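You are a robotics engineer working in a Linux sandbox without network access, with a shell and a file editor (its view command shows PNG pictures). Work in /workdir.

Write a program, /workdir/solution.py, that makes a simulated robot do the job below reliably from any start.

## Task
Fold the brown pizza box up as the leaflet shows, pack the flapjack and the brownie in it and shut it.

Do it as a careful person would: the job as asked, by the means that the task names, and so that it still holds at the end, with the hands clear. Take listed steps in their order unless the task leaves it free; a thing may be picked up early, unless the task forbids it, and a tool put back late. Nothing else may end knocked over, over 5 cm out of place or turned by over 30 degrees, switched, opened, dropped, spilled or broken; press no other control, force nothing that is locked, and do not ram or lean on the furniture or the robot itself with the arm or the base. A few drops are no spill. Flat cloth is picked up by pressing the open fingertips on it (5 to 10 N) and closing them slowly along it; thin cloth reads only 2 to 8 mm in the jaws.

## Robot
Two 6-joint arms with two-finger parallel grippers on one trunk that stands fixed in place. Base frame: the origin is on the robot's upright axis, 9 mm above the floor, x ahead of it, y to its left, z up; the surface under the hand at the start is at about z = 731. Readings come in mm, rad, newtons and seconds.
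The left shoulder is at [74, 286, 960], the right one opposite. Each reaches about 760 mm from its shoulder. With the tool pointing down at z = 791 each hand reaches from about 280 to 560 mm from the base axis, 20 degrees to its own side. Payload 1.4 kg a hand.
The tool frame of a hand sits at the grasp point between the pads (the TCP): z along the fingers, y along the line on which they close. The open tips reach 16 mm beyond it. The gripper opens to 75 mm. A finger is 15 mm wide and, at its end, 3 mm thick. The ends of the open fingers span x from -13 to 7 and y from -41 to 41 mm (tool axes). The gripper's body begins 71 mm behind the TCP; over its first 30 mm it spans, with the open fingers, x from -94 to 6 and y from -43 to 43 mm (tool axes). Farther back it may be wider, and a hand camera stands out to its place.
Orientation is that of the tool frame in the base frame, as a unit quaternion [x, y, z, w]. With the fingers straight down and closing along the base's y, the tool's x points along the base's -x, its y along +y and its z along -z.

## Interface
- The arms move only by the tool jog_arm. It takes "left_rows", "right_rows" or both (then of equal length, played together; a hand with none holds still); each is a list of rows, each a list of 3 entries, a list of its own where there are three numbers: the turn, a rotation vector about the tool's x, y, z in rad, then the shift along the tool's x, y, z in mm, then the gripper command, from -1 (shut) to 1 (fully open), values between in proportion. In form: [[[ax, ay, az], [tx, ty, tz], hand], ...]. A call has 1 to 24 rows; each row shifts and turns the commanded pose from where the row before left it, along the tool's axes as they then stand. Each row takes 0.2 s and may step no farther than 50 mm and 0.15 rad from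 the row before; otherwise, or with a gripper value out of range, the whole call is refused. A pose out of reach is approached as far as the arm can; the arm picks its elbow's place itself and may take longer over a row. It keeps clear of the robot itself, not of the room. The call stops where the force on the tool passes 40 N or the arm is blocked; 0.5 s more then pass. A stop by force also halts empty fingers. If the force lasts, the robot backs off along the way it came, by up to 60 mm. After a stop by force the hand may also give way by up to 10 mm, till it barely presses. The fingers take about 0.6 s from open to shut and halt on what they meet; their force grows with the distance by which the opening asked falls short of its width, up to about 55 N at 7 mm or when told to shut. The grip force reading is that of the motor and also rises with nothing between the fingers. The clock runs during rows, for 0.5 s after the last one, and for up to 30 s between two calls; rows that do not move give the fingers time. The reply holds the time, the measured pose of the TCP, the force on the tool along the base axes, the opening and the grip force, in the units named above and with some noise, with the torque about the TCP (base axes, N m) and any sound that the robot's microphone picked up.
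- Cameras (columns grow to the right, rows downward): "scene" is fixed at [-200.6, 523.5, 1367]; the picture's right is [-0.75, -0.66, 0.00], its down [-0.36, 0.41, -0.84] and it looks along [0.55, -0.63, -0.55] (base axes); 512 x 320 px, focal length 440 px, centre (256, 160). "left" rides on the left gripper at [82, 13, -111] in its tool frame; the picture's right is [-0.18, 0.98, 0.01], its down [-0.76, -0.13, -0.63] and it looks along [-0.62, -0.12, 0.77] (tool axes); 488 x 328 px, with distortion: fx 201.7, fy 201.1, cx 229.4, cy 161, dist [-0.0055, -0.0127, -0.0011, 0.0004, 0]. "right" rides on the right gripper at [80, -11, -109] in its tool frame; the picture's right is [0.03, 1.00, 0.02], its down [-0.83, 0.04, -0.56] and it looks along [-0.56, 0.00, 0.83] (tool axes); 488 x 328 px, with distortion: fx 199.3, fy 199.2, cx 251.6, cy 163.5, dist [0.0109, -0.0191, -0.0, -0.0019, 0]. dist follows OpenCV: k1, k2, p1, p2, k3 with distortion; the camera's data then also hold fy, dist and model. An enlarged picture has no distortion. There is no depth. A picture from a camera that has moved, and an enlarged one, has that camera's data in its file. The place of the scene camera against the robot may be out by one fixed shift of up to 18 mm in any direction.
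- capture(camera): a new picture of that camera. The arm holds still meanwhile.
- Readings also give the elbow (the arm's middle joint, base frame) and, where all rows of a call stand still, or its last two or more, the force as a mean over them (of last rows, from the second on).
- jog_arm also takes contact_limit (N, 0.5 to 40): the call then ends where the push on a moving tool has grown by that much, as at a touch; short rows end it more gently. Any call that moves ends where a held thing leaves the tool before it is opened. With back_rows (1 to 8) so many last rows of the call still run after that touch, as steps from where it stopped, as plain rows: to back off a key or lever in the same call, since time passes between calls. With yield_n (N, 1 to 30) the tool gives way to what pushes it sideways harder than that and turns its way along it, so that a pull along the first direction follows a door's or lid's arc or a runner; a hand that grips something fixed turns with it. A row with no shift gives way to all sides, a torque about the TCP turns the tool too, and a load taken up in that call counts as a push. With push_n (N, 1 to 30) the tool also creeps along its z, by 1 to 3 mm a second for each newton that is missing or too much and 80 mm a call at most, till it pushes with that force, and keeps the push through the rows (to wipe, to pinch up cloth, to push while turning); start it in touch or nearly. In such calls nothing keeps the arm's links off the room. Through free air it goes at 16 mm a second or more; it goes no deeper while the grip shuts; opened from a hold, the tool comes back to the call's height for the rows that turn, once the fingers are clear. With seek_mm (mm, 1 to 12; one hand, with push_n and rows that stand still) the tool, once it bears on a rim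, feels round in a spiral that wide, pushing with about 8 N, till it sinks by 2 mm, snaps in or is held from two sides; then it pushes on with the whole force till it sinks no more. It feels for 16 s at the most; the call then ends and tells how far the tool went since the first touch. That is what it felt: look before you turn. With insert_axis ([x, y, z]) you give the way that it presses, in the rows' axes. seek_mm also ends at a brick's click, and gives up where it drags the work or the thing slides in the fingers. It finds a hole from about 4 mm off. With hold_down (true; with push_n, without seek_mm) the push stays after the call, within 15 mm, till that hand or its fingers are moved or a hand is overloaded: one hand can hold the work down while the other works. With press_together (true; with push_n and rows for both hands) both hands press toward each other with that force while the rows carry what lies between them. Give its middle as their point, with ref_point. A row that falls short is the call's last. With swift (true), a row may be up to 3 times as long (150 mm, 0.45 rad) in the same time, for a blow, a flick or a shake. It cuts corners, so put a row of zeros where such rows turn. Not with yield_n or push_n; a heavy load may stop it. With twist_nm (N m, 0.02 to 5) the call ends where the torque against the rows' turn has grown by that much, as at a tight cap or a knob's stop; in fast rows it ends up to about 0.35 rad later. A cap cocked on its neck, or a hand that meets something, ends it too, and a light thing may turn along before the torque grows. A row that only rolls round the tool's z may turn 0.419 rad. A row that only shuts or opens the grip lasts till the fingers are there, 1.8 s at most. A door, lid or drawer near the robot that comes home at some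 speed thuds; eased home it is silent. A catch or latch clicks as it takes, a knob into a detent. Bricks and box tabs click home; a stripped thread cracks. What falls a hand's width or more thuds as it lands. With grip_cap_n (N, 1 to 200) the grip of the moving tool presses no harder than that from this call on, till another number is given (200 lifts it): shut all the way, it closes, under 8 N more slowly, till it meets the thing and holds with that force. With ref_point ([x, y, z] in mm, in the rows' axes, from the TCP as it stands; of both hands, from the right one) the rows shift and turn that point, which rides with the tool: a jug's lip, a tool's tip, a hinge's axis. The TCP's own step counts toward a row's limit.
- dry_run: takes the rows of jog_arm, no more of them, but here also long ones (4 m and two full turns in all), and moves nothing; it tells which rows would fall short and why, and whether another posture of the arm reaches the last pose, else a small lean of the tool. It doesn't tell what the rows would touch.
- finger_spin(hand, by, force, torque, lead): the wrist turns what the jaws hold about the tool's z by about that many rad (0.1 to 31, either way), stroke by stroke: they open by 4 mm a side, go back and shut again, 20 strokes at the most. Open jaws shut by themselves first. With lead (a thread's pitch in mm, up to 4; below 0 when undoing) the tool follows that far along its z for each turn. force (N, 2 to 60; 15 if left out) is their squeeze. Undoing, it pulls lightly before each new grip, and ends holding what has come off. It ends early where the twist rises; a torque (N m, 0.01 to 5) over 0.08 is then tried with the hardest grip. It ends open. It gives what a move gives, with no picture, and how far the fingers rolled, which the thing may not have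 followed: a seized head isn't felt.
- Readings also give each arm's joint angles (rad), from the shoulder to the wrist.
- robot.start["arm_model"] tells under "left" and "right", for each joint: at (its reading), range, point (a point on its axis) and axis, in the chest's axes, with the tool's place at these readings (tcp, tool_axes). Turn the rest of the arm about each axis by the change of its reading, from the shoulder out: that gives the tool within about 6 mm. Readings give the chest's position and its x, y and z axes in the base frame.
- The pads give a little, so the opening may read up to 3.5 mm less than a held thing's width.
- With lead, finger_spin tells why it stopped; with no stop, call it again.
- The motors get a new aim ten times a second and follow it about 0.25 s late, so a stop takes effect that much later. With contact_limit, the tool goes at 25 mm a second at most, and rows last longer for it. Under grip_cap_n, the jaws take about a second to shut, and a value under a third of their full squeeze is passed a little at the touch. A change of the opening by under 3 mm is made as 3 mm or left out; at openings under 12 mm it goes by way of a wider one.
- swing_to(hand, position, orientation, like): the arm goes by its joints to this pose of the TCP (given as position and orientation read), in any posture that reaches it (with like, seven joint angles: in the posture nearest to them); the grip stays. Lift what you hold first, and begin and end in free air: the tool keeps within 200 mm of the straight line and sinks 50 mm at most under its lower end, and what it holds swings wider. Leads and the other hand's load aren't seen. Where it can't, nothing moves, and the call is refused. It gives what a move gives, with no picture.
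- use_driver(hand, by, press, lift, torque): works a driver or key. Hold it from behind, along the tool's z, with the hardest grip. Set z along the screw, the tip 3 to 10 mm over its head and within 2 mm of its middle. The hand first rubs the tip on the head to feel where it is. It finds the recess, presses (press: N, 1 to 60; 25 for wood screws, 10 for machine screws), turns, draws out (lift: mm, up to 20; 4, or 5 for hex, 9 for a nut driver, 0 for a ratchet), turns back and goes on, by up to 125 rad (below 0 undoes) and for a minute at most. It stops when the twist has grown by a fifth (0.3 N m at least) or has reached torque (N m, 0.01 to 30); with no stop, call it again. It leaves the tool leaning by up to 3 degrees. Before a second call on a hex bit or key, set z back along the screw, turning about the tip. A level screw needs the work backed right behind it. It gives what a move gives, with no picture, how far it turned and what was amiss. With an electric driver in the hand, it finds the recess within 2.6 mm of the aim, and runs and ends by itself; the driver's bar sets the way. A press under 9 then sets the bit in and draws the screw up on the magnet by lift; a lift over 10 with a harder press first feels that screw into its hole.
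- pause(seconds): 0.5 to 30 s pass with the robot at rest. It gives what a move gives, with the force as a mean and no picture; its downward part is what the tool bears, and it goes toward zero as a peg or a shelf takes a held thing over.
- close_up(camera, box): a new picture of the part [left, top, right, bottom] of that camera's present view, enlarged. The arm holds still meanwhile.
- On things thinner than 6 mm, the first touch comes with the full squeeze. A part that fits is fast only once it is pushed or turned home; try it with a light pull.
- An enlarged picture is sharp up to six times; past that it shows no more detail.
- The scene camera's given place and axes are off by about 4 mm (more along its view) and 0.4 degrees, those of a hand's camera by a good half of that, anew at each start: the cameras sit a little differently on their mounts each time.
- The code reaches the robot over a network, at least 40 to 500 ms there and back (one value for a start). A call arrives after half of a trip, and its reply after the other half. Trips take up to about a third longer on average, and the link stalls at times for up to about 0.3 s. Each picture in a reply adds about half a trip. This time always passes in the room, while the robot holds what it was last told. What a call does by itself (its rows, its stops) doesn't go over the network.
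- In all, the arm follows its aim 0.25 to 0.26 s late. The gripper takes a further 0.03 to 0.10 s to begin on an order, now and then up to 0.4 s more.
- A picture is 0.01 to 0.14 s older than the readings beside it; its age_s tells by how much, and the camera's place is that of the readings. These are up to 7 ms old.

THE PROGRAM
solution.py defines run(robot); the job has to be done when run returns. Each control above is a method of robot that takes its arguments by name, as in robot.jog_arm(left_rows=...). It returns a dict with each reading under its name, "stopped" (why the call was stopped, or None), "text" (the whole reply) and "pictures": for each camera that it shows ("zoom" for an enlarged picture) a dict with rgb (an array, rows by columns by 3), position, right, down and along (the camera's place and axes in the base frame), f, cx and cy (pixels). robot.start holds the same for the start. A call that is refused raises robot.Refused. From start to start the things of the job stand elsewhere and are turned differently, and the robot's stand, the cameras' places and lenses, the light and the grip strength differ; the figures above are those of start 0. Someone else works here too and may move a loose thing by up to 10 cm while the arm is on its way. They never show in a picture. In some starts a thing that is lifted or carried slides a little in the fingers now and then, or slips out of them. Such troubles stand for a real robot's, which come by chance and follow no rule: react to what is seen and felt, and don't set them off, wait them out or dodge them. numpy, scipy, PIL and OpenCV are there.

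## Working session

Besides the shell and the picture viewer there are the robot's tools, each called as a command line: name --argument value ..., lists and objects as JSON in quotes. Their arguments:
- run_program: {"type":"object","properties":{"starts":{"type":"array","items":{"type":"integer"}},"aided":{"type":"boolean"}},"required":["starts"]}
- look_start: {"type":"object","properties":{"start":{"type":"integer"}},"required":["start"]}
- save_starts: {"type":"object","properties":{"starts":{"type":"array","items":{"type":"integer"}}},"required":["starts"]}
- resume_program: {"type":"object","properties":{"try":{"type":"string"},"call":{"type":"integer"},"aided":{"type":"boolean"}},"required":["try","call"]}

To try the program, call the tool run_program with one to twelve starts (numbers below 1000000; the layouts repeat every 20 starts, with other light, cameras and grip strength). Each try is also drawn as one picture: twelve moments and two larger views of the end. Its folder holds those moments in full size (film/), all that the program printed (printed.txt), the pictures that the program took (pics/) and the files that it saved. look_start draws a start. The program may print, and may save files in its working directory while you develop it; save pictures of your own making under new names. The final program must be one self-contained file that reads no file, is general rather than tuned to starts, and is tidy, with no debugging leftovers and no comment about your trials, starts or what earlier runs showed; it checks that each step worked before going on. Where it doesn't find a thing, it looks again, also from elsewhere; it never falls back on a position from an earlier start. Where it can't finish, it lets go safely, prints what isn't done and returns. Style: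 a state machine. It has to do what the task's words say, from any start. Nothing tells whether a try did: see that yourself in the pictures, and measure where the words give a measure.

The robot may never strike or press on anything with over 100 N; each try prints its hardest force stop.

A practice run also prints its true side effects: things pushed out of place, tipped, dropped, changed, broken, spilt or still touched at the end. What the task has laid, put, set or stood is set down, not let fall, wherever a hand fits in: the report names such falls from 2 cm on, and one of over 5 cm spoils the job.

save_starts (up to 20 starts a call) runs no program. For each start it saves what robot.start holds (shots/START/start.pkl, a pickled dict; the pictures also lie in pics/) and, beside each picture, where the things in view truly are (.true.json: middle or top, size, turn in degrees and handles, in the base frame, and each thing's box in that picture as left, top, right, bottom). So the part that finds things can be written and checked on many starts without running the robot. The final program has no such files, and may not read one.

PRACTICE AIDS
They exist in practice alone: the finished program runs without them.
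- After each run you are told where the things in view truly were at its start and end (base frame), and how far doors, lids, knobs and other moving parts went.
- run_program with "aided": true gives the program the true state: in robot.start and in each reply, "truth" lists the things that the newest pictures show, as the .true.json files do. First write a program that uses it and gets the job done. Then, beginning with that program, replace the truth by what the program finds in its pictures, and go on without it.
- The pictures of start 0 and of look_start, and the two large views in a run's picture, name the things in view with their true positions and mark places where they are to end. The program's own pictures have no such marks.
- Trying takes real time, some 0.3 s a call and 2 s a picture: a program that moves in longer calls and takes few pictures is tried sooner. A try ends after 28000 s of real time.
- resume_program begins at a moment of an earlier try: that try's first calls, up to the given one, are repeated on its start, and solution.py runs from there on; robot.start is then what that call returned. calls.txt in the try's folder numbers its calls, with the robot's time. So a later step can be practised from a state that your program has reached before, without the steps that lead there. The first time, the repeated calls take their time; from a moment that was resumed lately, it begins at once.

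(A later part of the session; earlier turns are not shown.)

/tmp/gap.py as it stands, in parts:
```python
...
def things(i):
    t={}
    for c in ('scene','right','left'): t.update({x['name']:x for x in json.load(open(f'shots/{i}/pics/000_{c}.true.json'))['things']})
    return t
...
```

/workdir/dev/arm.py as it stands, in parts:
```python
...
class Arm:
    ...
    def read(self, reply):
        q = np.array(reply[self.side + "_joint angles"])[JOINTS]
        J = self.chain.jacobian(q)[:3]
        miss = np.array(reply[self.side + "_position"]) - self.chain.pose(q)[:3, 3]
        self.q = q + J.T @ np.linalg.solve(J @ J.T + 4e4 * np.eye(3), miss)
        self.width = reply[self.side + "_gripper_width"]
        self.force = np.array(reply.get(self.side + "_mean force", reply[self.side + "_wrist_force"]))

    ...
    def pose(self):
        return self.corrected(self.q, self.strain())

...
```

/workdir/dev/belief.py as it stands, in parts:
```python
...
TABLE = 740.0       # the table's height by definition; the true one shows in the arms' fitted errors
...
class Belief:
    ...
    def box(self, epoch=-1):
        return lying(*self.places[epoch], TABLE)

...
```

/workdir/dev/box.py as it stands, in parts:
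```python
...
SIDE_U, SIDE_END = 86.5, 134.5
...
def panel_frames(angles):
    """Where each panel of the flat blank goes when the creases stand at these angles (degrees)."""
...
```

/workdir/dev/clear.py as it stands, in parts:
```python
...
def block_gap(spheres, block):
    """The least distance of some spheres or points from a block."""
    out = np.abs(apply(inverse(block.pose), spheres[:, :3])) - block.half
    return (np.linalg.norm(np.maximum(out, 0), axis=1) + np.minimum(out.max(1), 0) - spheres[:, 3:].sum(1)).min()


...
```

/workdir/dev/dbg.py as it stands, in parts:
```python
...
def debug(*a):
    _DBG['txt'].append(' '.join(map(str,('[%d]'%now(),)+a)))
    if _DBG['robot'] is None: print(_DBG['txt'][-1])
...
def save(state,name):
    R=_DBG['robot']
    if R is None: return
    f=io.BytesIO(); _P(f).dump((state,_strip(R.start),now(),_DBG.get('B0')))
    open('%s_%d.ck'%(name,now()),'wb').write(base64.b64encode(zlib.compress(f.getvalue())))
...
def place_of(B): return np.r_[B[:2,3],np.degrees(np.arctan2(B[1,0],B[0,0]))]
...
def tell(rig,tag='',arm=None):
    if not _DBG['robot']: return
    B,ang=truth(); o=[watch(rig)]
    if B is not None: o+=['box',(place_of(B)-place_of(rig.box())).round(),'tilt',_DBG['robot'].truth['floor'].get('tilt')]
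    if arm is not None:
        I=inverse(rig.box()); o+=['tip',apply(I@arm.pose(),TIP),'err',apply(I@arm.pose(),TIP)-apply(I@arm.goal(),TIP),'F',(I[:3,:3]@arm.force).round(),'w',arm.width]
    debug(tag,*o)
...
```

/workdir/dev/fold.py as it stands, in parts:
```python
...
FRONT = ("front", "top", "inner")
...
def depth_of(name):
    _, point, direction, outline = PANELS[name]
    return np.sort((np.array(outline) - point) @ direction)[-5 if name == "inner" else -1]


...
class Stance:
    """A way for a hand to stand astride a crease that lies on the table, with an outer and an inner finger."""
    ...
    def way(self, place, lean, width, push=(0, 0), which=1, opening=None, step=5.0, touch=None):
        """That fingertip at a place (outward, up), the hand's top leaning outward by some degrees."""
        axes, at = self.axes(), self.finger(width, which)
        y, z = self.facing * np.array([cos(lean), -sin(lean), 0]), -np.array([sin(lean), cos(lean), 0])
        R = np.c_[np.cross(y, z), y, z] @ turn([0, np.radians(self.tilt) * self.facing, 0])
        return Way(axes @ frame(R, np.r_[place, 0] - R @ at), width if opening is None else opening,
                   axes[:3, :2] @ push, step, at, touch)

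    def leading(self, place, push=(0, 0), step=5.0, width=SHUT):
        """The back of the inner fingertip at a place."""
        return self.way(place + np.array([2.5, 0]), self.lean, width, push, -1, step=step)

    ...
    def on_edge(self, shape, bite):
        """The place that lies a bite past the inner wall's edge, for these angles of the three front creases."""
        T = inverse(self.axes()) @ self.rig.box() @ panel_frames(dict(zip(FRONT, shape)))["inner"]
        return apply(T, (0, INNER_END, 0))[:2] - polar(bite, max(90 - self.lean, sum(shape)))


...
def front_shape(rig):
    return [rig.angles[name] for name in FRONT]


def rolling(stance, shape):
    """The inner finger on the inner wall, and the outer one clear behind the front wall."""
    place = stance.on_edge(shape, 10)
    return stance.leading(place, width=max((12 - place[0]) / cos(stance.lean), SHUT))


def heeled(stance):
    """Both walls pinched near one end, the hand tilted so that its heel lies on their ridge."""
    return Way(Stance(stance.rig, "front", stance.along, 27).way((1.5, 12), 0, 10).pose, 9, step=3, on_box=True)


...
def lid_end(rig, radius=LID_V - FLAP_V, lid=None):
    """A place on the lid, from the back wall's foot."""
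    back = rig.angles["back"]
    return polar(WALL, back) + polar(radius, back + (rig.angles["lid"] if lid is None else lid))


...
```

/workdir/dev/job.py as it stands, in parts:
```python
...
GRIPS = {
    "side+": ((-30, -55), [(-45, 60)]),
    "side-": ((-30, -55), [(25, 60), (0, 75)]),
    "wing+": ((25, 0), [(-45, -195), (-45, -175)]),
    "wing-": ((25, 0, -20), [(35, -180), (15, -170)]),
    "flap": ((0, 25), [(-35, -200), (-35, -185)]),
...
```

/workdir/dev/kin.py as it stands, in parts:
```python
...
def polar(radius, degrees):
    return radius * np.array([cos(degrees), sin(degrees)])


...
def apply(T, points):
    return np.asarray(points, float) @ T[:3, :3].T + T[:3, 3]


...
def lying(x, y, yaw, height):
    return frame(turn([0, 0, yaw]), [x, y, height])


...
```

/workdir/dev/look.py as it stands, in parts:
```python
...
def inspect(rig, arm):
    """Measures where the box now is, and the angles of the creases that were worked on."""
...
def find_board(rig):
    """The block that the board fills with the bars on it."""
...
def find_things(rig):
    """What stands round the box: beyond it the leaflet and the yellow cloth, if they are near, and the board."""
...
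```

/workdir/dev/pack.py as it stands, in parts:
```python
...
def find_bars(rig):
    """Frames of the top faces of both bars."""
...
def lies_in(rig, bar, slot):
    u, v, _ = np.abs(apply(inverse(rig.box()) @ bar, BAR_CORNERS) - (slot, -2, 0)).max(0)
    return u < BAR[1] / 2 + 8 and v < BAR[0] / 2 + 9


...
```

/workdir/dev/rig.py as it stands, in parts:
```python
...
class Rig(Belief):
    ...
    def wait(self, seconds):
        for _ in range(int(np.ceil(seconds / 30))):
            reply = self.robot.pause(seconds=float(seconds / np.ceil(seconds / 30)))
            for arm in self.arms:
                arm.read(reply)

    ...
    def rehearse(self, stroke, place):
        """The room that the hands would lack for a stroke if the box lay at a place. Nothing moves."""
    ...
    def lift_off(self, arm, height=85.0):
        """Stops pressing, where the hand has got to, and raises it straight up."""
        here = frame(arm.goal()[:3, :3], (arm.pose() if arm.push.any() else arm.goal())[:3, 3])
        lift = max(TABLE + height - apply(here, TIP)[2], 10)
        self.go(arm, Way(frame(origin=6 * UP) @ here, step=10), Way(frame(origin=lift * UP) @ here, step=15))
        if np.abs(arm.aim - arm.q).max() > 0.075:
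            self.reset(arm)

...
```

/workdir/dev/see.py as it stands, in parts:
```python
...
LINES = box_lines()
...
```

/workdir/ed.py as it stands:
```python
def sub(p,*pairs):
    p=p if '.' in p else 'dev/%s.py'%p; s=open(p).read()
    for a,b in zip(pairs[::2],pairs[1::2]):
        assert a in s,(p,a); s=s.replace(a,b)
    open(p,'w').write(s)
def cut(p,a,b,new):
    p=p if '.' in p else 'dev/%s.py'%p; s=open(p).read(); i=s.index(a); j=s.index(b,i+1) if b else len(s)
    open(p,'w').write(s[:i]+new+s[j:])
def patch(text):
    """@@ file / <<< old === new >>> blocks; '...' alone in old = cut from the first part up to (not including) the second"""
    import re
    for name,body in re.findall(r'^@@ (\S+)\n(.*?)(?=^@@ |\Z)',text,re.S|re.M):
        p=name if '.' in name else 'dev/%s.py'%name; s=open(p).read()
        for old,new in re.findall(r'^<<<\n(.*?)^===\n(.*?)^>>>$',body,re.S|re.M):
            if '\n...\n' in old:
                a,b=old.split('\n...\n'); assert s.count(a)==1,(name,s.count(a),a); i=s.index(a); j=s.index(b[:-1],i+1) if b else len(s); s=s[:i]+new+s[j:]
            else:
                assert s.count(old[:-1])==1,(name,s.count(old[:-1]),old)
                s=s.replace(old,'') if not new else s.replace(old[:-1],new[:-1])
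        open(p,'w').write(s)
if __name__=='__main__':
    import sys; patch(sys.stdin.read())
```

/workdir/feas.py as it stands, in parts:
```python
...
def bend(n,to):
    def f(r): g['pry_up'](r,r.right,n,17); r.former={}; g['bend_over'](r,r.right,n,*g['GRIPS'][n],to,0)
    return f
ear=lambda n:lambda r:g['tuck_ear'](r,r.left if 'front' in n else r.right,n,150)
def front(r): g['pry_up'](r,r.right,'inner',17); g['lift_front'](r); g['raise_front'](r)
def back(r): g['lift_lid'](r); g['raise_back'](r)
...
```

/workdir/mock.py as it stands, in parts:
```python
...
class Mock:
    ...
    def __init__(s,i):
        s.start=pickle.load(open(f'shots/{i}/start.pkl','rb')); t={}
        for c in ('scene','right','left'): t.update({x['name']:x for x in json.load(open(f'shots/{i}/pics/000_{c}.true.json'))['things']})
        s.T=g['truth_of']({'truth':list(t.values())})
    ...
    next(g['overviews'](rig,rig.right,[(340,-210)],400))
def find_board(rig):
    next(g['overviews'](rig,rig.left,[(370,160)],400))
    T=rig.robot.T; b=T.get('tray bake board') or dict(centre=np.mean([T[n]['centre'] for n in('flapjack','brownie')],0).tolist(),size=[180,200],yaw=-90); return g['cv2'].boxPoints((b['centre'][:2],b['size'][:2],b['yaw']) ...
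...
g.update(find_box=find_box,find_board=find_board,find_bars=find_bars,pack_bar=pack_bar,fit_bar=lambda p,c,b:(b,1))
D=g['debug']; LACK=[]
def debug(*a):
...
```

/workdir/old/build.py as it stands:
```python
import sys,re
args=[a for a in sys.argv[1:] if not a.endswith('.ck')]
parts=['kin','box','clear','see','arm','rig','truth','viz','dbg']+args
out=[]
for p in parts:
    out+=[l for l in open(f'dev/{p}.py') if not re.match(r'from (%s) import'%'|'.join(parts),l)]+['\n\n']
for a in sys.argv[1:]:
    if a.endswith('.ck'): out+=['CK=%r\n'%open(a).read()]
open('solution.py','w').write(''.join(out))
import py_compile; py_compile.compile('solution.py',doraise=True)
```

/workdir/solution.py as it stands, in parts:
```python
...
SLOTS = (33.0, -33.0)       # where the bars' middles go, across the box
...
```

```bash
cd /workdir && python3 ed.py <<'E'
@@ job
<<<
PRY_GRIPS = (17, 20, 14, 18, 22, 16)
...
# For each panel that is bent over
===
MOST_TURNS = 16
MOST_MOVES = 4
PRIES = ((12, 2.5), (10, 3.5), (14, 1.5), (12, 3), (15, 2.5), (9, 2))       # grip force and lean, try by try

# Where the box's floor (x, y, yaw) leaves the hands most room for each kind of work, and what is far from there.
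FLAT_SPOT, WALLS_SPOT, LID_SPOT = (350, -170, 0), (378, -160, 0.05), (372, -80, 0.09)
FAR = np.array([15, 50, 0.1])

>>>
<<<
        self.board, self.nearest, self.strokes = None, None, Counter()
===
        self.nearest, self.strokes = None, Counter()
>>>
<<<
        if self.board is not None:
===
        if self.state:
>>>
<<<
    def count(self, *stroke):
...
    # States
===
    def roomier_place(self, stroke, slide, spot):
        """A place near the spot with clearly more room for a stroke, if that is needed and the box can get there.
        Its floor never comes much nearer to the table's edge than the blank lay."""
        rig, here = self.rig, self.rig.places[-1]
        best, least, tried = None, rig.rehearse(stroke, here) - 3, [here]
        yaws = np.radians(np.arange(-24, 17, 4)) if slide is carry_box else here[2:]
        places = np.array(list(product(range(300, 421, 10), range(-260, -39, 20), yaws)))
        for place in places[np.linalg.norm((places - spot) / FAR, axis=1).argsort()]:
            if least < (2 if best is None else 3) or len(tried) > 30:
                break
            new = np.linalg.norm((place - tried) / FAR, axis=1).min() > 0.9
            if new and place[0] > self.nearest + 55 and rig.can_slide(place):
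                tried.append(place)
                lack = rig.rehearse(stroke, place)
                if lack < least and rig.rehearse(partial(slide, rig, place), here) < 8:
                    best, least = place, lack
        if len(tried) > 1: debug("! place", stroke.func.__name__, place_of(rig.box()).round(), None if best is None else best * [1, 1, 57.3], round(least, 1), len(tried))  #DEV
        return best

    def work(self, spot, looker, stroke, *arguments):
        """Makes a stroke and measures what it did. Where the hands lack room for it, the box is moved instead."""
        rig, stroke = self.rig, partial(stroke, self.rig, *arguments)
        slide = carry_box if rig.angles["side+"] > 60 else drag_box
        place = self.roomier_place(stroke, slide, spot) if self.strokes["move", self.state] < MOST_MOVES else None
        if place is None:
            self.strokes[stroke.func, str(arguments[:1])] += 1
            stroke()
        else:
            self.strokes["move", self.state] += 1
            slide(rig, place)
        inspect(rig, looker if place is None else rig.right)

    def made(self, stroke, name):
        """How often a stroke has been made on a panel."""
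        return self.strokes[stroke, str((name,))]

    def pry(self, spot, name):
        self.work(spot, self.rig.right, pry_up, name, *PRIES[self.made(pry_up, name) % len(PRIES)])

    def stands(self, spot, name, least, angles, dwells):
        """Gives whether a panel rests at least this steeply, and else bends it, farther and longer each time."""
        rig, bends = self.rig, self.made(bend_over, name)
        if rig.angles[name] >= least - 2 * np.clip(bends - 1, 0, 4):
            return True
        if rig.angles[name] < 13:
            self.pry(spot, name)
        else:
            nth = min(bends, len(angles) - 1) if rig.angles[name] > 0.6 * least else 0
            self.work(spot, rig.right, bend_over, name, *GRIPS[name], angles[nth], dwells[nth])
        return False

>>>
<<<
        self.board = find_board(rig)
===
        rig.things = find_things(rig)
>>>
<<<
        return all(self.stands(name, 76, (147, 150), (60, 150), "walls") for name in ("side+", "side-"))
...
def run(robot):
===
        return all(self.stands(spot, name, 76, (147, 150), (60, 150))
                   for spot, name in ((FLAT_SPOT, "side+"), (WALLS_SPOT, "side-")))

    def ears(self):
        rig = self.rig
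        for name in ("back ear+", "back ear-", "front ear+", "front ear-"):
            if rig.angles[name] < 66:
                arm = rig.right if "back" in name else rig.left
                self.work(WALLS_SPOT, arm, tuck_ear, name, arm, min(145 + 8 * self.made(tuck_ear, name), 161))
                return False
        return True

    def front_wall(self):
        rig = self.rig
        if rig.angles["front"] > 45:
            return True
        height = Stance(rig, "front").on_edge(front_shape(rig), 0)[1]
        if height < 6.5:
            self.pry(WALLS_SPOT, "inner")
        else:
            self.work(WALLS_SPOT, rig.left, lift_front if height < 24 else raise_front)
        return False

    def inner_wall(self):
        if self.rig.rigid:
            return True
        self.work(LID_SPOT, self.rig.left, roll_and_lock)
        return False

    def lid_edges(self):
        return (all(self.stands(LID_SPOT, name, 88, (163, 168), (10, 60)) for name in ("wing+", "wing-"))
                and self.stands(LID_SPOT, "flap", 50, (120, 132, 144), (0, 0, 0)))

    def back_wall(self):
        rig = self.rig
        if rig.angles["back"] > 22:
            return True
        self.work(LID_SPOT, rig.left, lift_lid if lid_end(rig)[1] < 30 else raise_back)
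        return False

    def pack(self):
        rig = self.rig
        bars = find_bars(rig)
        loose = [bar for bar in bars if not any(lies_in(rig, bar, slot) for slot in SLOTS)]
        if not loose:
            return True
        free = next(slot for slot in SLOTS if not any(lies_in(rig, bar, slot) for bar in bars))
        self.work(LID_SPOT, rig.left, pack_bar, free, loose[0])
        return False

    def shut(self):
        rig = self.rig
        if rig.angles["back"] > 78 and abs(rig.angles["back"] + rig.angles["lid"] - 182) < 6:
            return True
        self.work(LID_SPOT, rig.left, shut_lid)
        return False


>>>
<<<
from collections import Counter
===
from collections import Counter
from functools import partial
>>>
<<<
            self.strokes[stroke.func, str(arguments[:1])] += 1
===
            self.strokes[(stroke.func, *arguments[:1])] += 1
>>>
<<<
    def made(self, stroke, name):
        """How often a stroke has been made on a panel."""
        return self.strokes[stroke, str((name,))]

===
>>>
<<<
self.made(pry_up, name)
===
self.strokes[pry_up, name]
>>>
<<<
self.made(bend_over, name)
===
self.strokes[bend_over, name]
>>>
<<<
self.made(tuck_ear, name)
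===
self.strokes[tuck_ear, name]
>>>
@@ rig
<<<
    def cramp(self
===
    def can_slide(self, to):
        """Whether the box gets to a place without pushing the other things."""
        frames = panel_frames(self.angles)
        outline = np.array([apply(frames[name], [*end, 0]) for name, _, end, _, _ in LINES])
        passed = [apply(lying(*place, TABLE), outline) for place in np.linspace(self.places[-1], to, 5)]
        gaps = np.array([[block_gap(points, block) for block in self.things.values()] for points in passed])
        return (gaps >= np.minimum(gaps[0], 8)).all()

    def cramp(self
>>>
@@ fold
<<<
def drag_box(rig, arm, to):
    """Slides the flat blank toward a place with the open fingertips pressed on its floor."""
===
def drag_box(rig, to):
    """Slides the flat blank toward a place with the open fingertips pressed on its floor."""
    arm = rig.right

>>>
<<<
def carry_box(rig, arm, to):
    """Takes the box by its standing far side and slides it to a place (x, y, yaw)."""
===
def carry_box(rig, to):
    """Takes the box by its standing far side and slides it to a place (x, y, yaw)."""
    arm = rig.right

>>>
<<<
def pry_up(rig, arm, name, grip, lean):
===
def pry_up(rig, name, grip, lean):
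>>>
<<<
    depth, load = depth_of(name), (-1.5, -26)
===
    arm, depth, load = rig.right, depth_of(name), (-1.5, -26)
>>>
<<<
def bend_over(rig, arm, name, alongs, holds, to_angle, dwell):
===
def bend_over(rig, name, alongs, holds, to_angle, dwell):
>>>
<<<
    depth, begin, width = depth_of(name), rig.angles[name], 45
===
    arm, depth, begin, width = rig.right, depth_of(name), rig.angles[name], 45
>>>
<<<
def tuck_ear(rig, arm, name, to_angle):
===
def tuck_ear(rig, name, arm, to_angle):
>>>
<<<
till the tabs click into their slots. Gives whether they did."""
===
till the tabs click into their slots."""
>>>
<<<
                tell(rig, 'F %d' % force, arm)  #DEV
===
                tell(rig, 'F %d' % force, arm)  #DEV
        if "click" in rig.heard:
            rig.angles, rig.former, rig.rigid = {**rig.angles, **dict.fromkeys(LOCKED, 90.0)}, {}, LOCKED
>>>
<<<
    return "click" in rig.heard
===
>>>
<<<
WALL = SIDE_END - SIDE_U
===
LOCKED = FRONT + ("side+", "side-", "front ear+", "front ear-")
WALL = SIDE_END - SIDE_U
>>>
<<<
    rig.lift_off(left, 110)
===
    rig.lift_off(left, 110)
    rig.wait(5)
>>>
@@ pack
<<<
def pack_bar(rig, bar, slot):
===
def pack_bar(rig, slot, bar):
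>>>
@@ dbg
<<<
    if job.board is not None: save(job,name)
===
    if job.rig.things: save(job,name)
>>>
<<<
        if isinstance(o,type) and globals()
===
        if callable(o) and hasattr(o,'__name__') and globals()
>>>
E
sed -n '/^def roll_and_lock/,/^def lid_end/p' dev/fold.py | tail -14
python3 - <<'E'
import json
t={}
for c in ('scene','right','left'): t.update({x['name']:x for x in json.load(open(f'/workdir/shots/7/pics/000_{c}.true.json'))['things']})
for k,v in t.items():
    if 'pizza' not in k and 'box' not in k: print(k,{a:b for a,b in v.items() if a not in('name','box')})
E
cat dev/truth.py
```

```text
        for force in range(5, 36, 5):
            if "click" not in rig.heard:
                rig.go(arm, Way(heeled(stance).pose, 9, -min(force, 32) * UP, 5, HEEL), rest=2)
                tell(rig, 'F %d' % force, arm)  #DEV
        if "click" in rig.heard:
            rig.angles, rig.former, rig.rigid = {**rig.angles, **dict.fromkeys(LOCKED, 90.0)}, {}, LOCKED
        rig.go(arm, heeled(stance), stance.way((1.5, 15), 0, 10, opening=9), stance.way((8, 20), 0, 24), rest=3)
    else:
        rig.go(arm, *[rolling(stance, shape) for shape in shapes[rolled::-1]], stance.leading(touch + (15, 10)))
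    rig.lift_off(arm, 115)
    rig.lift_off(rig.right)


def lid_end(rig, radius=LID_V - FLAP_V, lid=None):
flapjack {'centre': [320.0, 155.0, 759.0], 'size': [125.0, 52.0, 20.0], 'yaw': 88.0, 'tilt': 0, 'foot_top_z': [749.0, 769.0]}
brownie {'centre': [398.0, 92.0, 759.0], 'size': [125.0, 52.0, 20.0], 'yaw': -120.0, 'tilt': 0, 'foot_top_z': [749.0, 769.0]}
from box import *  #DEV
from scipy.optimize import least_squares
TN={'brown pizza box':'floor','front wall':'front','wall top':'top','inner wall':'inner','back wall':'back','lid':'lid','lid flap':'flap'}
for a,b in (('left','+'),('right','-')):
    TN.update({a+' side':'side'+b,a+' front ear':'front ear'+b,a+' back ear':'back ear'+b,a+' lid wing':'wing'+b})
def truth_of(r):
    t=r.get('truth')
    if t is None: return {}
    t=t['things'] if isinstance(t,dict) else t
    return {TN.get(x['name'].replace('brown pizza box ',''),x['name']):x for x in t}
def true_box(t):
    b=t['floor']; ang={n:x['now'] for n,x in t.items() if 'now' in x}
    F=panel_frames(ang)
    piv={'wing+':(WING_U,-226.3),'wing-':(-WING_U,-226.3)}
    ok=[n for n in ang if PANELS[n][0]=='floor' or (PANELS[n][0] in ang and (PANELS[PANELS[n][0]][0] in ang or PANELS[PANELS[n][0]][0]=='floor'))]
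    A=np.array([[0,0,1.5]]+[apply(F[n],[*piv.get(n,PANELS[n][1]),1.5]) for n in ok]);B=np.array([b['centre']]+[t[n]['pivot'] for n in ok])
    y0=np.radians(b['yaw']-180)
    f=lambda x:np.r_[(apply(frame(turn([0,0,x[3]]),x[:3]),A)-B).ravel(),(x[3]-y0)*50]
    x=least_squares(f,[*b['centre'],y0]).x
    return frame(turn([0,0,x[3]]),x[:3]),ang
```

```bash
cd /workdir && python3 - <<'E'
s=open('mock.py').read()
a=s.index('def find_board(rig):'); b=s.index("D=g['debug']")
s=s[:a]+'''LEAF={0:(592,-484,-96),1:(725,-442,-96),2:(625,-446,-88),3:(623,-535,-108),4:(664,-407,-93),6:(610,-528,-88),7:(583,-541,-87),9:(683,-459,-87),10:(643,-479,-104),12:(677,-414,-81),19:(622,-452,-96)}
SHIRT={0:(589,-100),1:(632,-57),2:(597,-61),3:(596,-137),4:(604,-8),6:(613,-111),7:(589,-150),9:(621,-59),10:(599,-87),12:(599,-9),16:(621,-125),18:(598,-107),19:(605,-80)}
def find_things(rig):
    next(g['overviews'](rig,rig.right,[(560,-260),(500,-260)],400)); next(g['overviews'](rig,rig.left,[(370,160)],400))
    T=rig.robot.T; b=T.get('tray bake board') or dict(centre=np.mean([T[n]['centre'] for n in('flapjack','brownie')],0).tolist(),size=[180,200],yaw=-90)
    B,ly,fr=g['Block'],g['lying'],g['frame']; i=rig.robot.i
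    th={'board':B(ly(*b['centre'][:2],np.radians(b['yaw']),740),np.r_[np.divide(b['size'][:2],2),30])}
    if i in SHIRT: th['cloth']=B(ly(*SHIRT[i],0,740),np.array([72,72,45]))
    if i in LEAF:
        x,y,a=LEAF[i]; half=np.array([60,210,153])
        th['leaflet']=B(ly(x,y,np.radians(a+90),740)@fr(origin=(-96,210,0))@fr(g['turn']([0,np.pi/6,0]))@fr(origin=half*[1,-1,1]),half)
    return th
def find_bars(rig):
    if not hasattr(rig,'bars'): rig.bars=[g['lying'](*b['centre'][:2],np.radians(b['yaw']),770) for b in (rig.robot.T[n] for n in('flapjack','brownie'))]
    assert len(list(g['overviews'](rig,rig.left,[rig.things['board'].pose[:2,3],rig.box()[:2,3]+(0,20)],300)))==2
    return rig.bars
PB=g['pack_bar']
def pack_bar(rig,slot,bar): PB(rig,slot,bar); bar[:]=rig.box()@g['lying'](slot,-2,np.pi/2,23)
g.update(find_box=find_box,find_things=find_things,find_bars=find_bars,pack_bar=pack_bar,fit_bar=lambda p,c,b:(b,1))
'''+s[b:]
s=s.replace("s.start=pickle.load","s.i=i; s.start=pickle.load")
open('mock.py','w').write(s)
s=open('feas.py').read()
s=s.replace("g['pry_up'](r,r.right,n,17)","g['pry_up'](r,n,12,2.5)").replace("g['bend_over'](r,r.right,","g['bend_over'](r,").replace("g['tuck_ear'](r,r.left if 'front' in n else r.right,n,150)","g['tuck_ear'](r,n,r.left if 'front' in n else r.right,150)").replace("g['pry_up'](r,r.right,'inner',17)","g['pry_up'](r,'inner',12,2.5)")
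open('feas.py','w').write(s)
E
export OMP_NUM_THREADS=1; (time python3 mock.py 9 0 -v > /tmp/m1.txt 2>&1) 2>&1 | grep real & (python3 mock.py 7 12 > /tmp/m2.txt 2>&1); wait; cut -c1-170 /tmp/m1.txt | grep -v "choose" | tail -40; cut -c1-170 /tmp/m2.txt | tail -40
```

```text
real	1m14.934s
[0] ! place roll_and_lock [ 367. -165.   -7.] [370. -80.   4.] 0.3 2 ['work']
The box is folded, packed and shut.
9 ok 962.6 s
[0] ! place pry_up [ 324. -229.  -14.] [ 370. -140.    0.] 0.7 2 ['<genexpr>', 'stands', 'pry', 'work']
[0] ! place roll_and_lock [ 370. -140.   -0.] [370. -80.   0.] 0.3 2 ['work']
The box is folded, packed and shut.
0 ok 978.0 s
[0] ! place bend_over [ 353. -199.  -26.] [ 360. -180.   -4.] 2.3 2 ['<genexpr>', 'stands', 'work']
close: hands 73 trunk 28 margin 0.19 ['sides', '<genexpr>', 'stands', 'work', 'bend_over', 'go']
[0] ! place pry_up [ 359. -180.   -4.] [ 350. -220.    0.] 0.0 3 ['pry', 'work']
[0] ! place roll_and_lock [ 349. -218.    0.] [ 330. -140.   -4.] 6.4 31 ['work']
[0] ! place roll_and_lock [ 330. -140.   -4.] None 3.3 31 ['work']
[0] ! place pry_up [ 330. -140.   -4.] [360. -80.   4.] 0.5 2 ['<genexpr>', 'stands', 'pry', 'work']
[0] ! place shut_lid [360. -80.   4.] [ 370. -120.    4.] 0.8 4 ['work']
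The box is folded, packed and shut.
7 ok 1046.8 s
[0] ! place pry_up [ 305. -173.   16.] [ 380. -160.    4.] 0.7 2 ['<genexpr>', 'stands', 'pry', 'work']
[0] ! place roll_and_lock [ 379. -159.    4.] [370. -80.   4.] 0.3 2 ['work']
[0] ! place pack_bar [370. -80.   4.] None 6.9 31 ['work']
[0] ! choose  (0, 0, 0) 9.9 ['work', 'pack_bar', 'pack_bar', 'choose']
close: hands 412 trunk 26 margin 0.22 ['pack', 'work', 'pack_bar', 'pack_bar', 'go']
close: hands 418 trunk 25 margin 0.22 ['pack', 'work', 'pack_bar', 'pack_bar', 'go']
The box is folded, packed and shut.
12 ok 971.6 s
```

```bash
cd /workdir && export OMP_NUM_THREADS=1; (python3 mock.py 1 2 3 4 5 6 8 10 > /tmp/m1.txt 2>&1) & (python3 mock.py 11 13 14 15 16 17 18 19 > /tmp/m2.txt 2>&1); wait; cat /tmp/m1.txt /tmp/m2.txt | grep -v "^The box" | sed -e "s/\['<genexpr>.*//" -e 's/\[0\] ! //' | cut -c1-130
```

```text
place tuck_ear [ 350. -151.   23.] [ 380. -160.    4.] 2.4 2 ['work']
place roll_and_lock [ 379. -158.    4.] [370. -80.   4.] 0.3 2 ['work']
1 ok 966.4000000000001 s
place pry_up [ 313. -177.    5.] [ 380. -160.    0.] 0.2 2 
place roll_and_lock [ 379. -158.    0.] [370. -80.   4.] 0.3 2 ['work']
place pry_up [370. -80.   4.] [380. -80.   0.] 0.0 2 
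2 ok 998.6 s
place pry_up [ 306. -192.  -11.] [ 380. -200.    4.] 0.7 2 
place lift_front [ 380. -200.    4.] [ 380. -240.    0.] 0.1 7 ['work']
[0] [0.85, 1.29, 0.43, 1.1, 1.28, 0.9] ['work', 'raise_front', 'follow', 'go']
TROUBLE the left hand can't reach ['front_wall', 'work', 'raise_front', 'follow', 'go', 'play'] []
3 stopped
place pry_up [ 326. -105.    8.] [ 380. -160.    4.] 1.6 2 
place roll_and_lock [ 379. -158.    4.] [370. -80.   4.] 0.3 2 ['work']
4 ok 968.4000000000001 s
place roll_and_lock [ 394. -174.   11.] [370. -80.   4.] 0.3 2 ['work']
5 ok 948.0 s
place pry_up [ 342. -195.   -3.] [ 370. -200.    0.] 0.7 2 
place roll_and_lock [ 369. -198.    0.] [ 360. -140.    4.] 1.5 3 ['work']
place pry_up [ 360. -140.    4.] [350. -80.   4.] 0.1 3 
place shut_lid [350. -80.   4.] [ 370. -120.    8.] 0.8 5 ['work']
6 ok 1041.0 s
place bend_over [ 353. -189.  -26.] [ 380. -160.    4.] 0.5 2 
place pry_up [ 379. -160.    4.] [ 380. -200.    0.] 0.0 4 ['pry', 'work']
place roll_and_lock [ 379. -198.    0.] [ 370. -120.    8.] 0.5 5 ['work']
place bend_over [ 370. -120.    8.] [370. -80.   4.] 1.7 2 
8 ok 1016.0 s
place pry_up [ 321. -159.   -7.] [ 380. -180.    4.] 0.7 2 
place pry_up [ 379. -178.    4.] [ 380. -220.    0.] 0.0 6 ['pry', 'work']
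place roll_and_lock [ 379. -218.    0.] [ 370. -100.    4.] 0.3 2 ['work']
place pack_bar [ 370. -100.    4.] None 2.5 31 ['work']
10 ok 996.0 s
place pry_up [ 322. -188.    1.] [ 380. -160.    4.] 1.6 2 
place roll_and_lock [ 380. -160.    4.] [370. -80.   4.] 0.3 2 ['work']
11 ok 972.4000000000001 s
place tuck_ear [ 447. -147.   -2.] [ 380. -160.    4.] 1.0 2 ['work']
place roll_and_lock [ 380. -160.    4.] [370. -80.   4.] 0.3 2 ['work']
13 ok 991.6 s
place tuck_ear [ 366. -238.  -12.] [ 380. -160.    4.] 1.0 2 ['work']
place pry_up [ 380. -160.    4.] [ 380. -200.    0.] 0.0 4 ['pry', 'work']
place roll_and_lock [ 379. -198.    0.] [380. -80.   8.] 2.3 3 ['work']
14 ok 991.8000000000001 s
place bend_over [ 356. -138.  -25.] [ 380. -160.    4.] 0.5 2 
place roll_and_lock [ 379. -160.    4.] [370. -80.   4.] 0.3 2 ['work']
15 ok 967.6 s
place pry_up [ 284. -178.  -13.] [ 380. -200.    4.] 0.7 2 
place pry_up [ 379. -198.    4.] [ 360. -200.    4.] 2.4 6 ['pry', 'work']
place lift_front [ 360. -200.    4.] [ 380. -240.    0.] 0.1 8 ['work']
[0] [0.86, 1.35, 0.43, 1.04, 1.28, 0.91] ['work', 'raise_front', 'follow', 'go']
TROUBLE the left hand can't reach ['front_wall', 'work', 'raise_front', 'follow', 'go', 'play'] []
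16 stopped
close: hands 10 trunk 192 margin 0.18 ['ears', 'work', 'tuck_ear', 'lift_off', 'go']
place tuck_ear [ 380. -137.  -18.] [ 380. -160.    4.] 1.0 2 ['work']
place roll_and_lock [ 380. -160.    4.] [370. -80.   4.] 0.3 2 ['work']
17 ok 960.4000000000001 s
place pry_up [ 278. -179.  -17.] [ 380. -200.    4.] 0.7 2 
place lift_front [ 379. -198.    4.] [ 370. -220.    8.] 0.1 8 ['work']
place roll_and_lock [ 369. -219.    8.] [ 380. -120.    8.] 0.7 3 ['work']
place bend_over [ 380. -120.    8.] [ 370. -100.    4.] 2.1 2 
place pack_bar [ 370. -100.    4.] None 2.3 31 ['work']
place shut_lid [ 370. -100.    4.] [ 370. -140.    8.] 0.8 8 ['work']
18 ok 1017.0 s
place bend_over [ 298. -139.  -39.] [ 380. -160.    0.] 0.8 2 
place roll_and_lock [ 379. -160.   -0.] [370. -80.   4.] 0.3 2 ['work']
19 ok 968.6 s
```

```bash
cd /workdir && python3 ed.py <<'E'
@@ rig
<<<
        lacks += [14 - block_gap(spheres, block) for name, block in self.things.items() if name not in (touch or ())]
===
        lacks += [max(6 - block_gap(spheres[:fingers], block), 14 - block_gap(spheres[fingers:], block))
                  for name, block in self.things.items() if name not in (touch or ())]
>>>
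@@ fold
<<<
        ways = [stance.leading((110, 85)), stance.leading(stance.on_edge(shape, 0) + (10, 0)),
                rolling(stance, (60, 20, 20)), rolling(stance, (95, 40, 40))]
===
        ways = [stance.leading((110, 85)), stance.leading(stance.on_edge(shape, 0) + (10, 0)),
                rolling(stance, (60, 20, 20)), rolling(stance, (95, 10, 20)), rolling(stance, (100, 30, 30))]
>>>
E
python3 - <<'E'
import json
for i in range(20):
    t={}
    for c in ('scene','right','left'): t.update({x['name']:x for x in json.load(open(f'/workdir/shots/{i}/pics/000_{c}.true.json'))['things']})
    print(i,[(k[:4],[round(a) for a in v['centre'][:2]],round(v['yaw'])) for k,v in t.items() if k in('flapjack','brownie','tray bake board')])
E
export OMP_NUM_THREADS=1; (python3 mock.py 3 18 > /tmp/m1.txt 2>&1) & (python3 mock.py 16 7 > /tmp/m2.txt 2>&1); wait; cat /tmp/m1.txt /tmp/m2.txt | grep -v "^The box" | sed -e "s/\['<genexpr>.*//" -e 's/\[0\] ! //' | cut -c1-130
```

```text
0 [('flap', [310, 154], 110), ('brow', [377, 212], -80), ('tray', [329, 182], -68)]
1 [('flap', [328, 160], 92), ('brow', [411, 185], -68), ('tray', [363, 171], -95)]
2 [('flap', [279, 183], 91), ('brow', [364, 166], 86)]
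3 [('flap', [302, 97], 99), ('brow', [388, 106], -59), ('tray', [341, 110], -95)]
4 [('flap', [279, 164], 104), ('brow', [369, 189], 129), ('tray', [317, 191], -80)]
5 [('flap', [276, 184], 91), ('brow', [376, 166], 90)]
6 [('flap', [415, 131], -98), ('brow', [321, 99], 96), ('tray', [360, 117], -82)]
7 [('flap', [320, 155], 88), ('brow', [398, 92], -120)]
8 [('flap', [433, 126], -116), ('brow', [348, 159], -142)]
9 [('flap', [423, 169], 75), ('brow', [338, 215], -106)]
10 [('flap', [280, 139], 86), ('brow', [376, 116], -88), ('tray', [325, 150], -107)]
11 [('flap', [405, 179], -80), ('brow', [319, 189], -95), ('tray', [352, 195], -94)]
12 [('flap', [314, 243], 129), ('brow', [237, 198], 112), ('tray', [274, 238], -54)]
13 [('flap', [472, 216], -104), ('brow', [554, 197], 69)]
14 [('flap', [440, 160], 121), ('brow', [362, 132], 105)]
15 [('flap', [303, 223], 81), ('brow', [392, 197], 62), ('tray', [344, 225], -91)]
16 [('flap', [414, 131], -102), ('brow', [321, 139], -93), ('tray', [368, 113], -95)]
17 [('flap', [319, 177], 92), ('brow', [400, 180], -80), ('tray', [358, 192], -106)]
18 [('flap', [317, 106], 102), ('brow', [402, 126], -57)]
19 [('flap', [379, 190], 98), ('brow', [294, 164], -88), ('tray', [337, 176], -85)]
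place pry_up [ 306. -192.  -11.] [ 380. -200.    4.] 0.7 2 
place roll_and_lock [ 380. -200.    4.] [ 380. -100.    8.] 1.8 3 ['work']
close: hands 93 trunk 29 margin 0.54 ['inner_wall', 'work', 'roll_and_lock', 'follow', 'go']
close: hands 99 trunk 28 margin 0.54 ['inner_wall', 'work', 'roll_and_lock', 'follow', 'go']
close: hands 106 trunk 27 margin 0.54 ['inner_wall', 'work', 'roll_and_lock', 'follow', 'go']
place bend_over [ 380. -100.    8.] [ 370. -100.    4.] 2.1 2 
place pack_bar [369. -98.   4.] None 2.3 31 ['work']
3 ok 991.0 s
place pry_up [ 278. -179.  -17.] [ 380. -200.    4.] 0.7 2 
place roll_and_lock [ 379. -198.    4.] [ 380. -120.    8.] 0.7 3 ['work']
place bend_over [ 380. -120.    8.] [ 370. -100.    4.] 2.1 2 
place pack_bar [ 370. -100.    4.] None 2.3 31 ['work']
18 ok 975.6 s
place pry_up [ 284. -178.  -13.] [ 380. -200.    4.] 0.7 2 
place roll_and_lock [ 379. -198.    4.] [ 370. -120.    4.] 0.4 2 ['work']
place bend_over [ 370. -120.    4.] [ 360. -100.    8.] 2.4 3 
16 ok 988.6 s
place bend_over [ 353. -199.  -26.] [ 360. -180.   -4.] 2.3 2 
close: hands 73 trunk 28 margin 0.19 ['sides', '<genexpr>', 'stands', 'work', 'bend_over', 'go']
place lift_front [ 359. -180.   -4.] [ 350. -220.    0.] 0.1 3 ['work']
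place roll_and_lock [ 349. -218.    0.] [ 350. -100.   -4.] 2.2 2 ['work']
place pry_up [ 350. -100.   -4.] [360. -80.   4.] 0.5 2 
place shut_lid [360. -80.   4.] [ 370. -120.    4.] 0.8 4 ['work']
7 ok 1052.4 s
```

```bash
cd /workdir && python3 ed.py <<'E'
@@ fold
<<<
def rolling(stance, shape):
===
def rolling(stance, shape, force=0.0):
>>>
<<<
    return stance.leading(place, width=max(
===
    return stance.leading(place, polar(force, sum(shape) + 90), width=max(
>>>
<<<
        return ways + [rolling(stance, (88, 52, 104)), stance.way((2, 17), 0, 18), heeled(stance)] * locking
===
        return ways + [rolling(stance, (82, 44, 58), 12), rolling(stance, (88, 52, 104), 6), stance.way((2, 17), 0, 18),
                       heeled(stance)] * locking
>>>
E
export OMP_NUM_THREADS=1; (python3 mock.py 3 9 > /tmp/m1.txt 2>&1) & (python3 mock.py 16 7 > /tmp/m2.txt 2>&1); wait; cat /tmp/m1.txt /tmp/m2.txt | grep -v "^The box" | sed -e "s/\['<genexpr>.*//" -e 's/\[0\] ! //' | cut -c1-130; python3 build.py troubles=3 turns=12
```

```text
place pry_up [ 306. -192.  -11.] [ 380. -200.    4.] 0.7 2 
place roll_and_lock [ 380. -200.    4.] [ 350. -120.    4.] 1.8 13 ['work']
place bend_over [ 350. -120.    4.] [ 370. -100.    4.] 2.4 2 
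place pack_bar [ 370. -100.    4.] None 2.3 31 ['work']
3 ok 997.8000000000001 s
place roll_and_lock [ 367. -165.   -7.] [370. -80.   4.] 0.5 2 ['work']
9 ok 962.2 s
place pry_up [ 284. -178.  -13.] [ 380. -200.    4.] 0.7 2 
place roll_and_lock [ 379. -198.    4.] [ 370. -120.    4.] 1.1 2 ['work']
place bend_over [ 370. -120.    4.] [ 360. -100.    8.] 2.4 3 
16 ok 986.8000000000001 s
place bend_over [ 353. -199.  -26.] [ 360. -180.   -4.] 2.3 2 
close: hands 73 trunk 28 margin 0.19 ['sides', '<genexpr>', 'stands', 'work', 'bend_over', 'go']
place lift_front [ 359. -180.   -4.] [ 350. -220.    0.] 0.1 3 ['work']
place roll_and_lock [ 349. -218.    0.] [ 340. -100.    0.] 1.7 4 ['work']
place pry_up [ 340. -100.    0.] [360. -80.   4.] 0.5 2 
place shut_lid [360. -80.   4.] [ 370. -120.    4.] 0.8 4 ['work']
7 ok 1046.0 s
```

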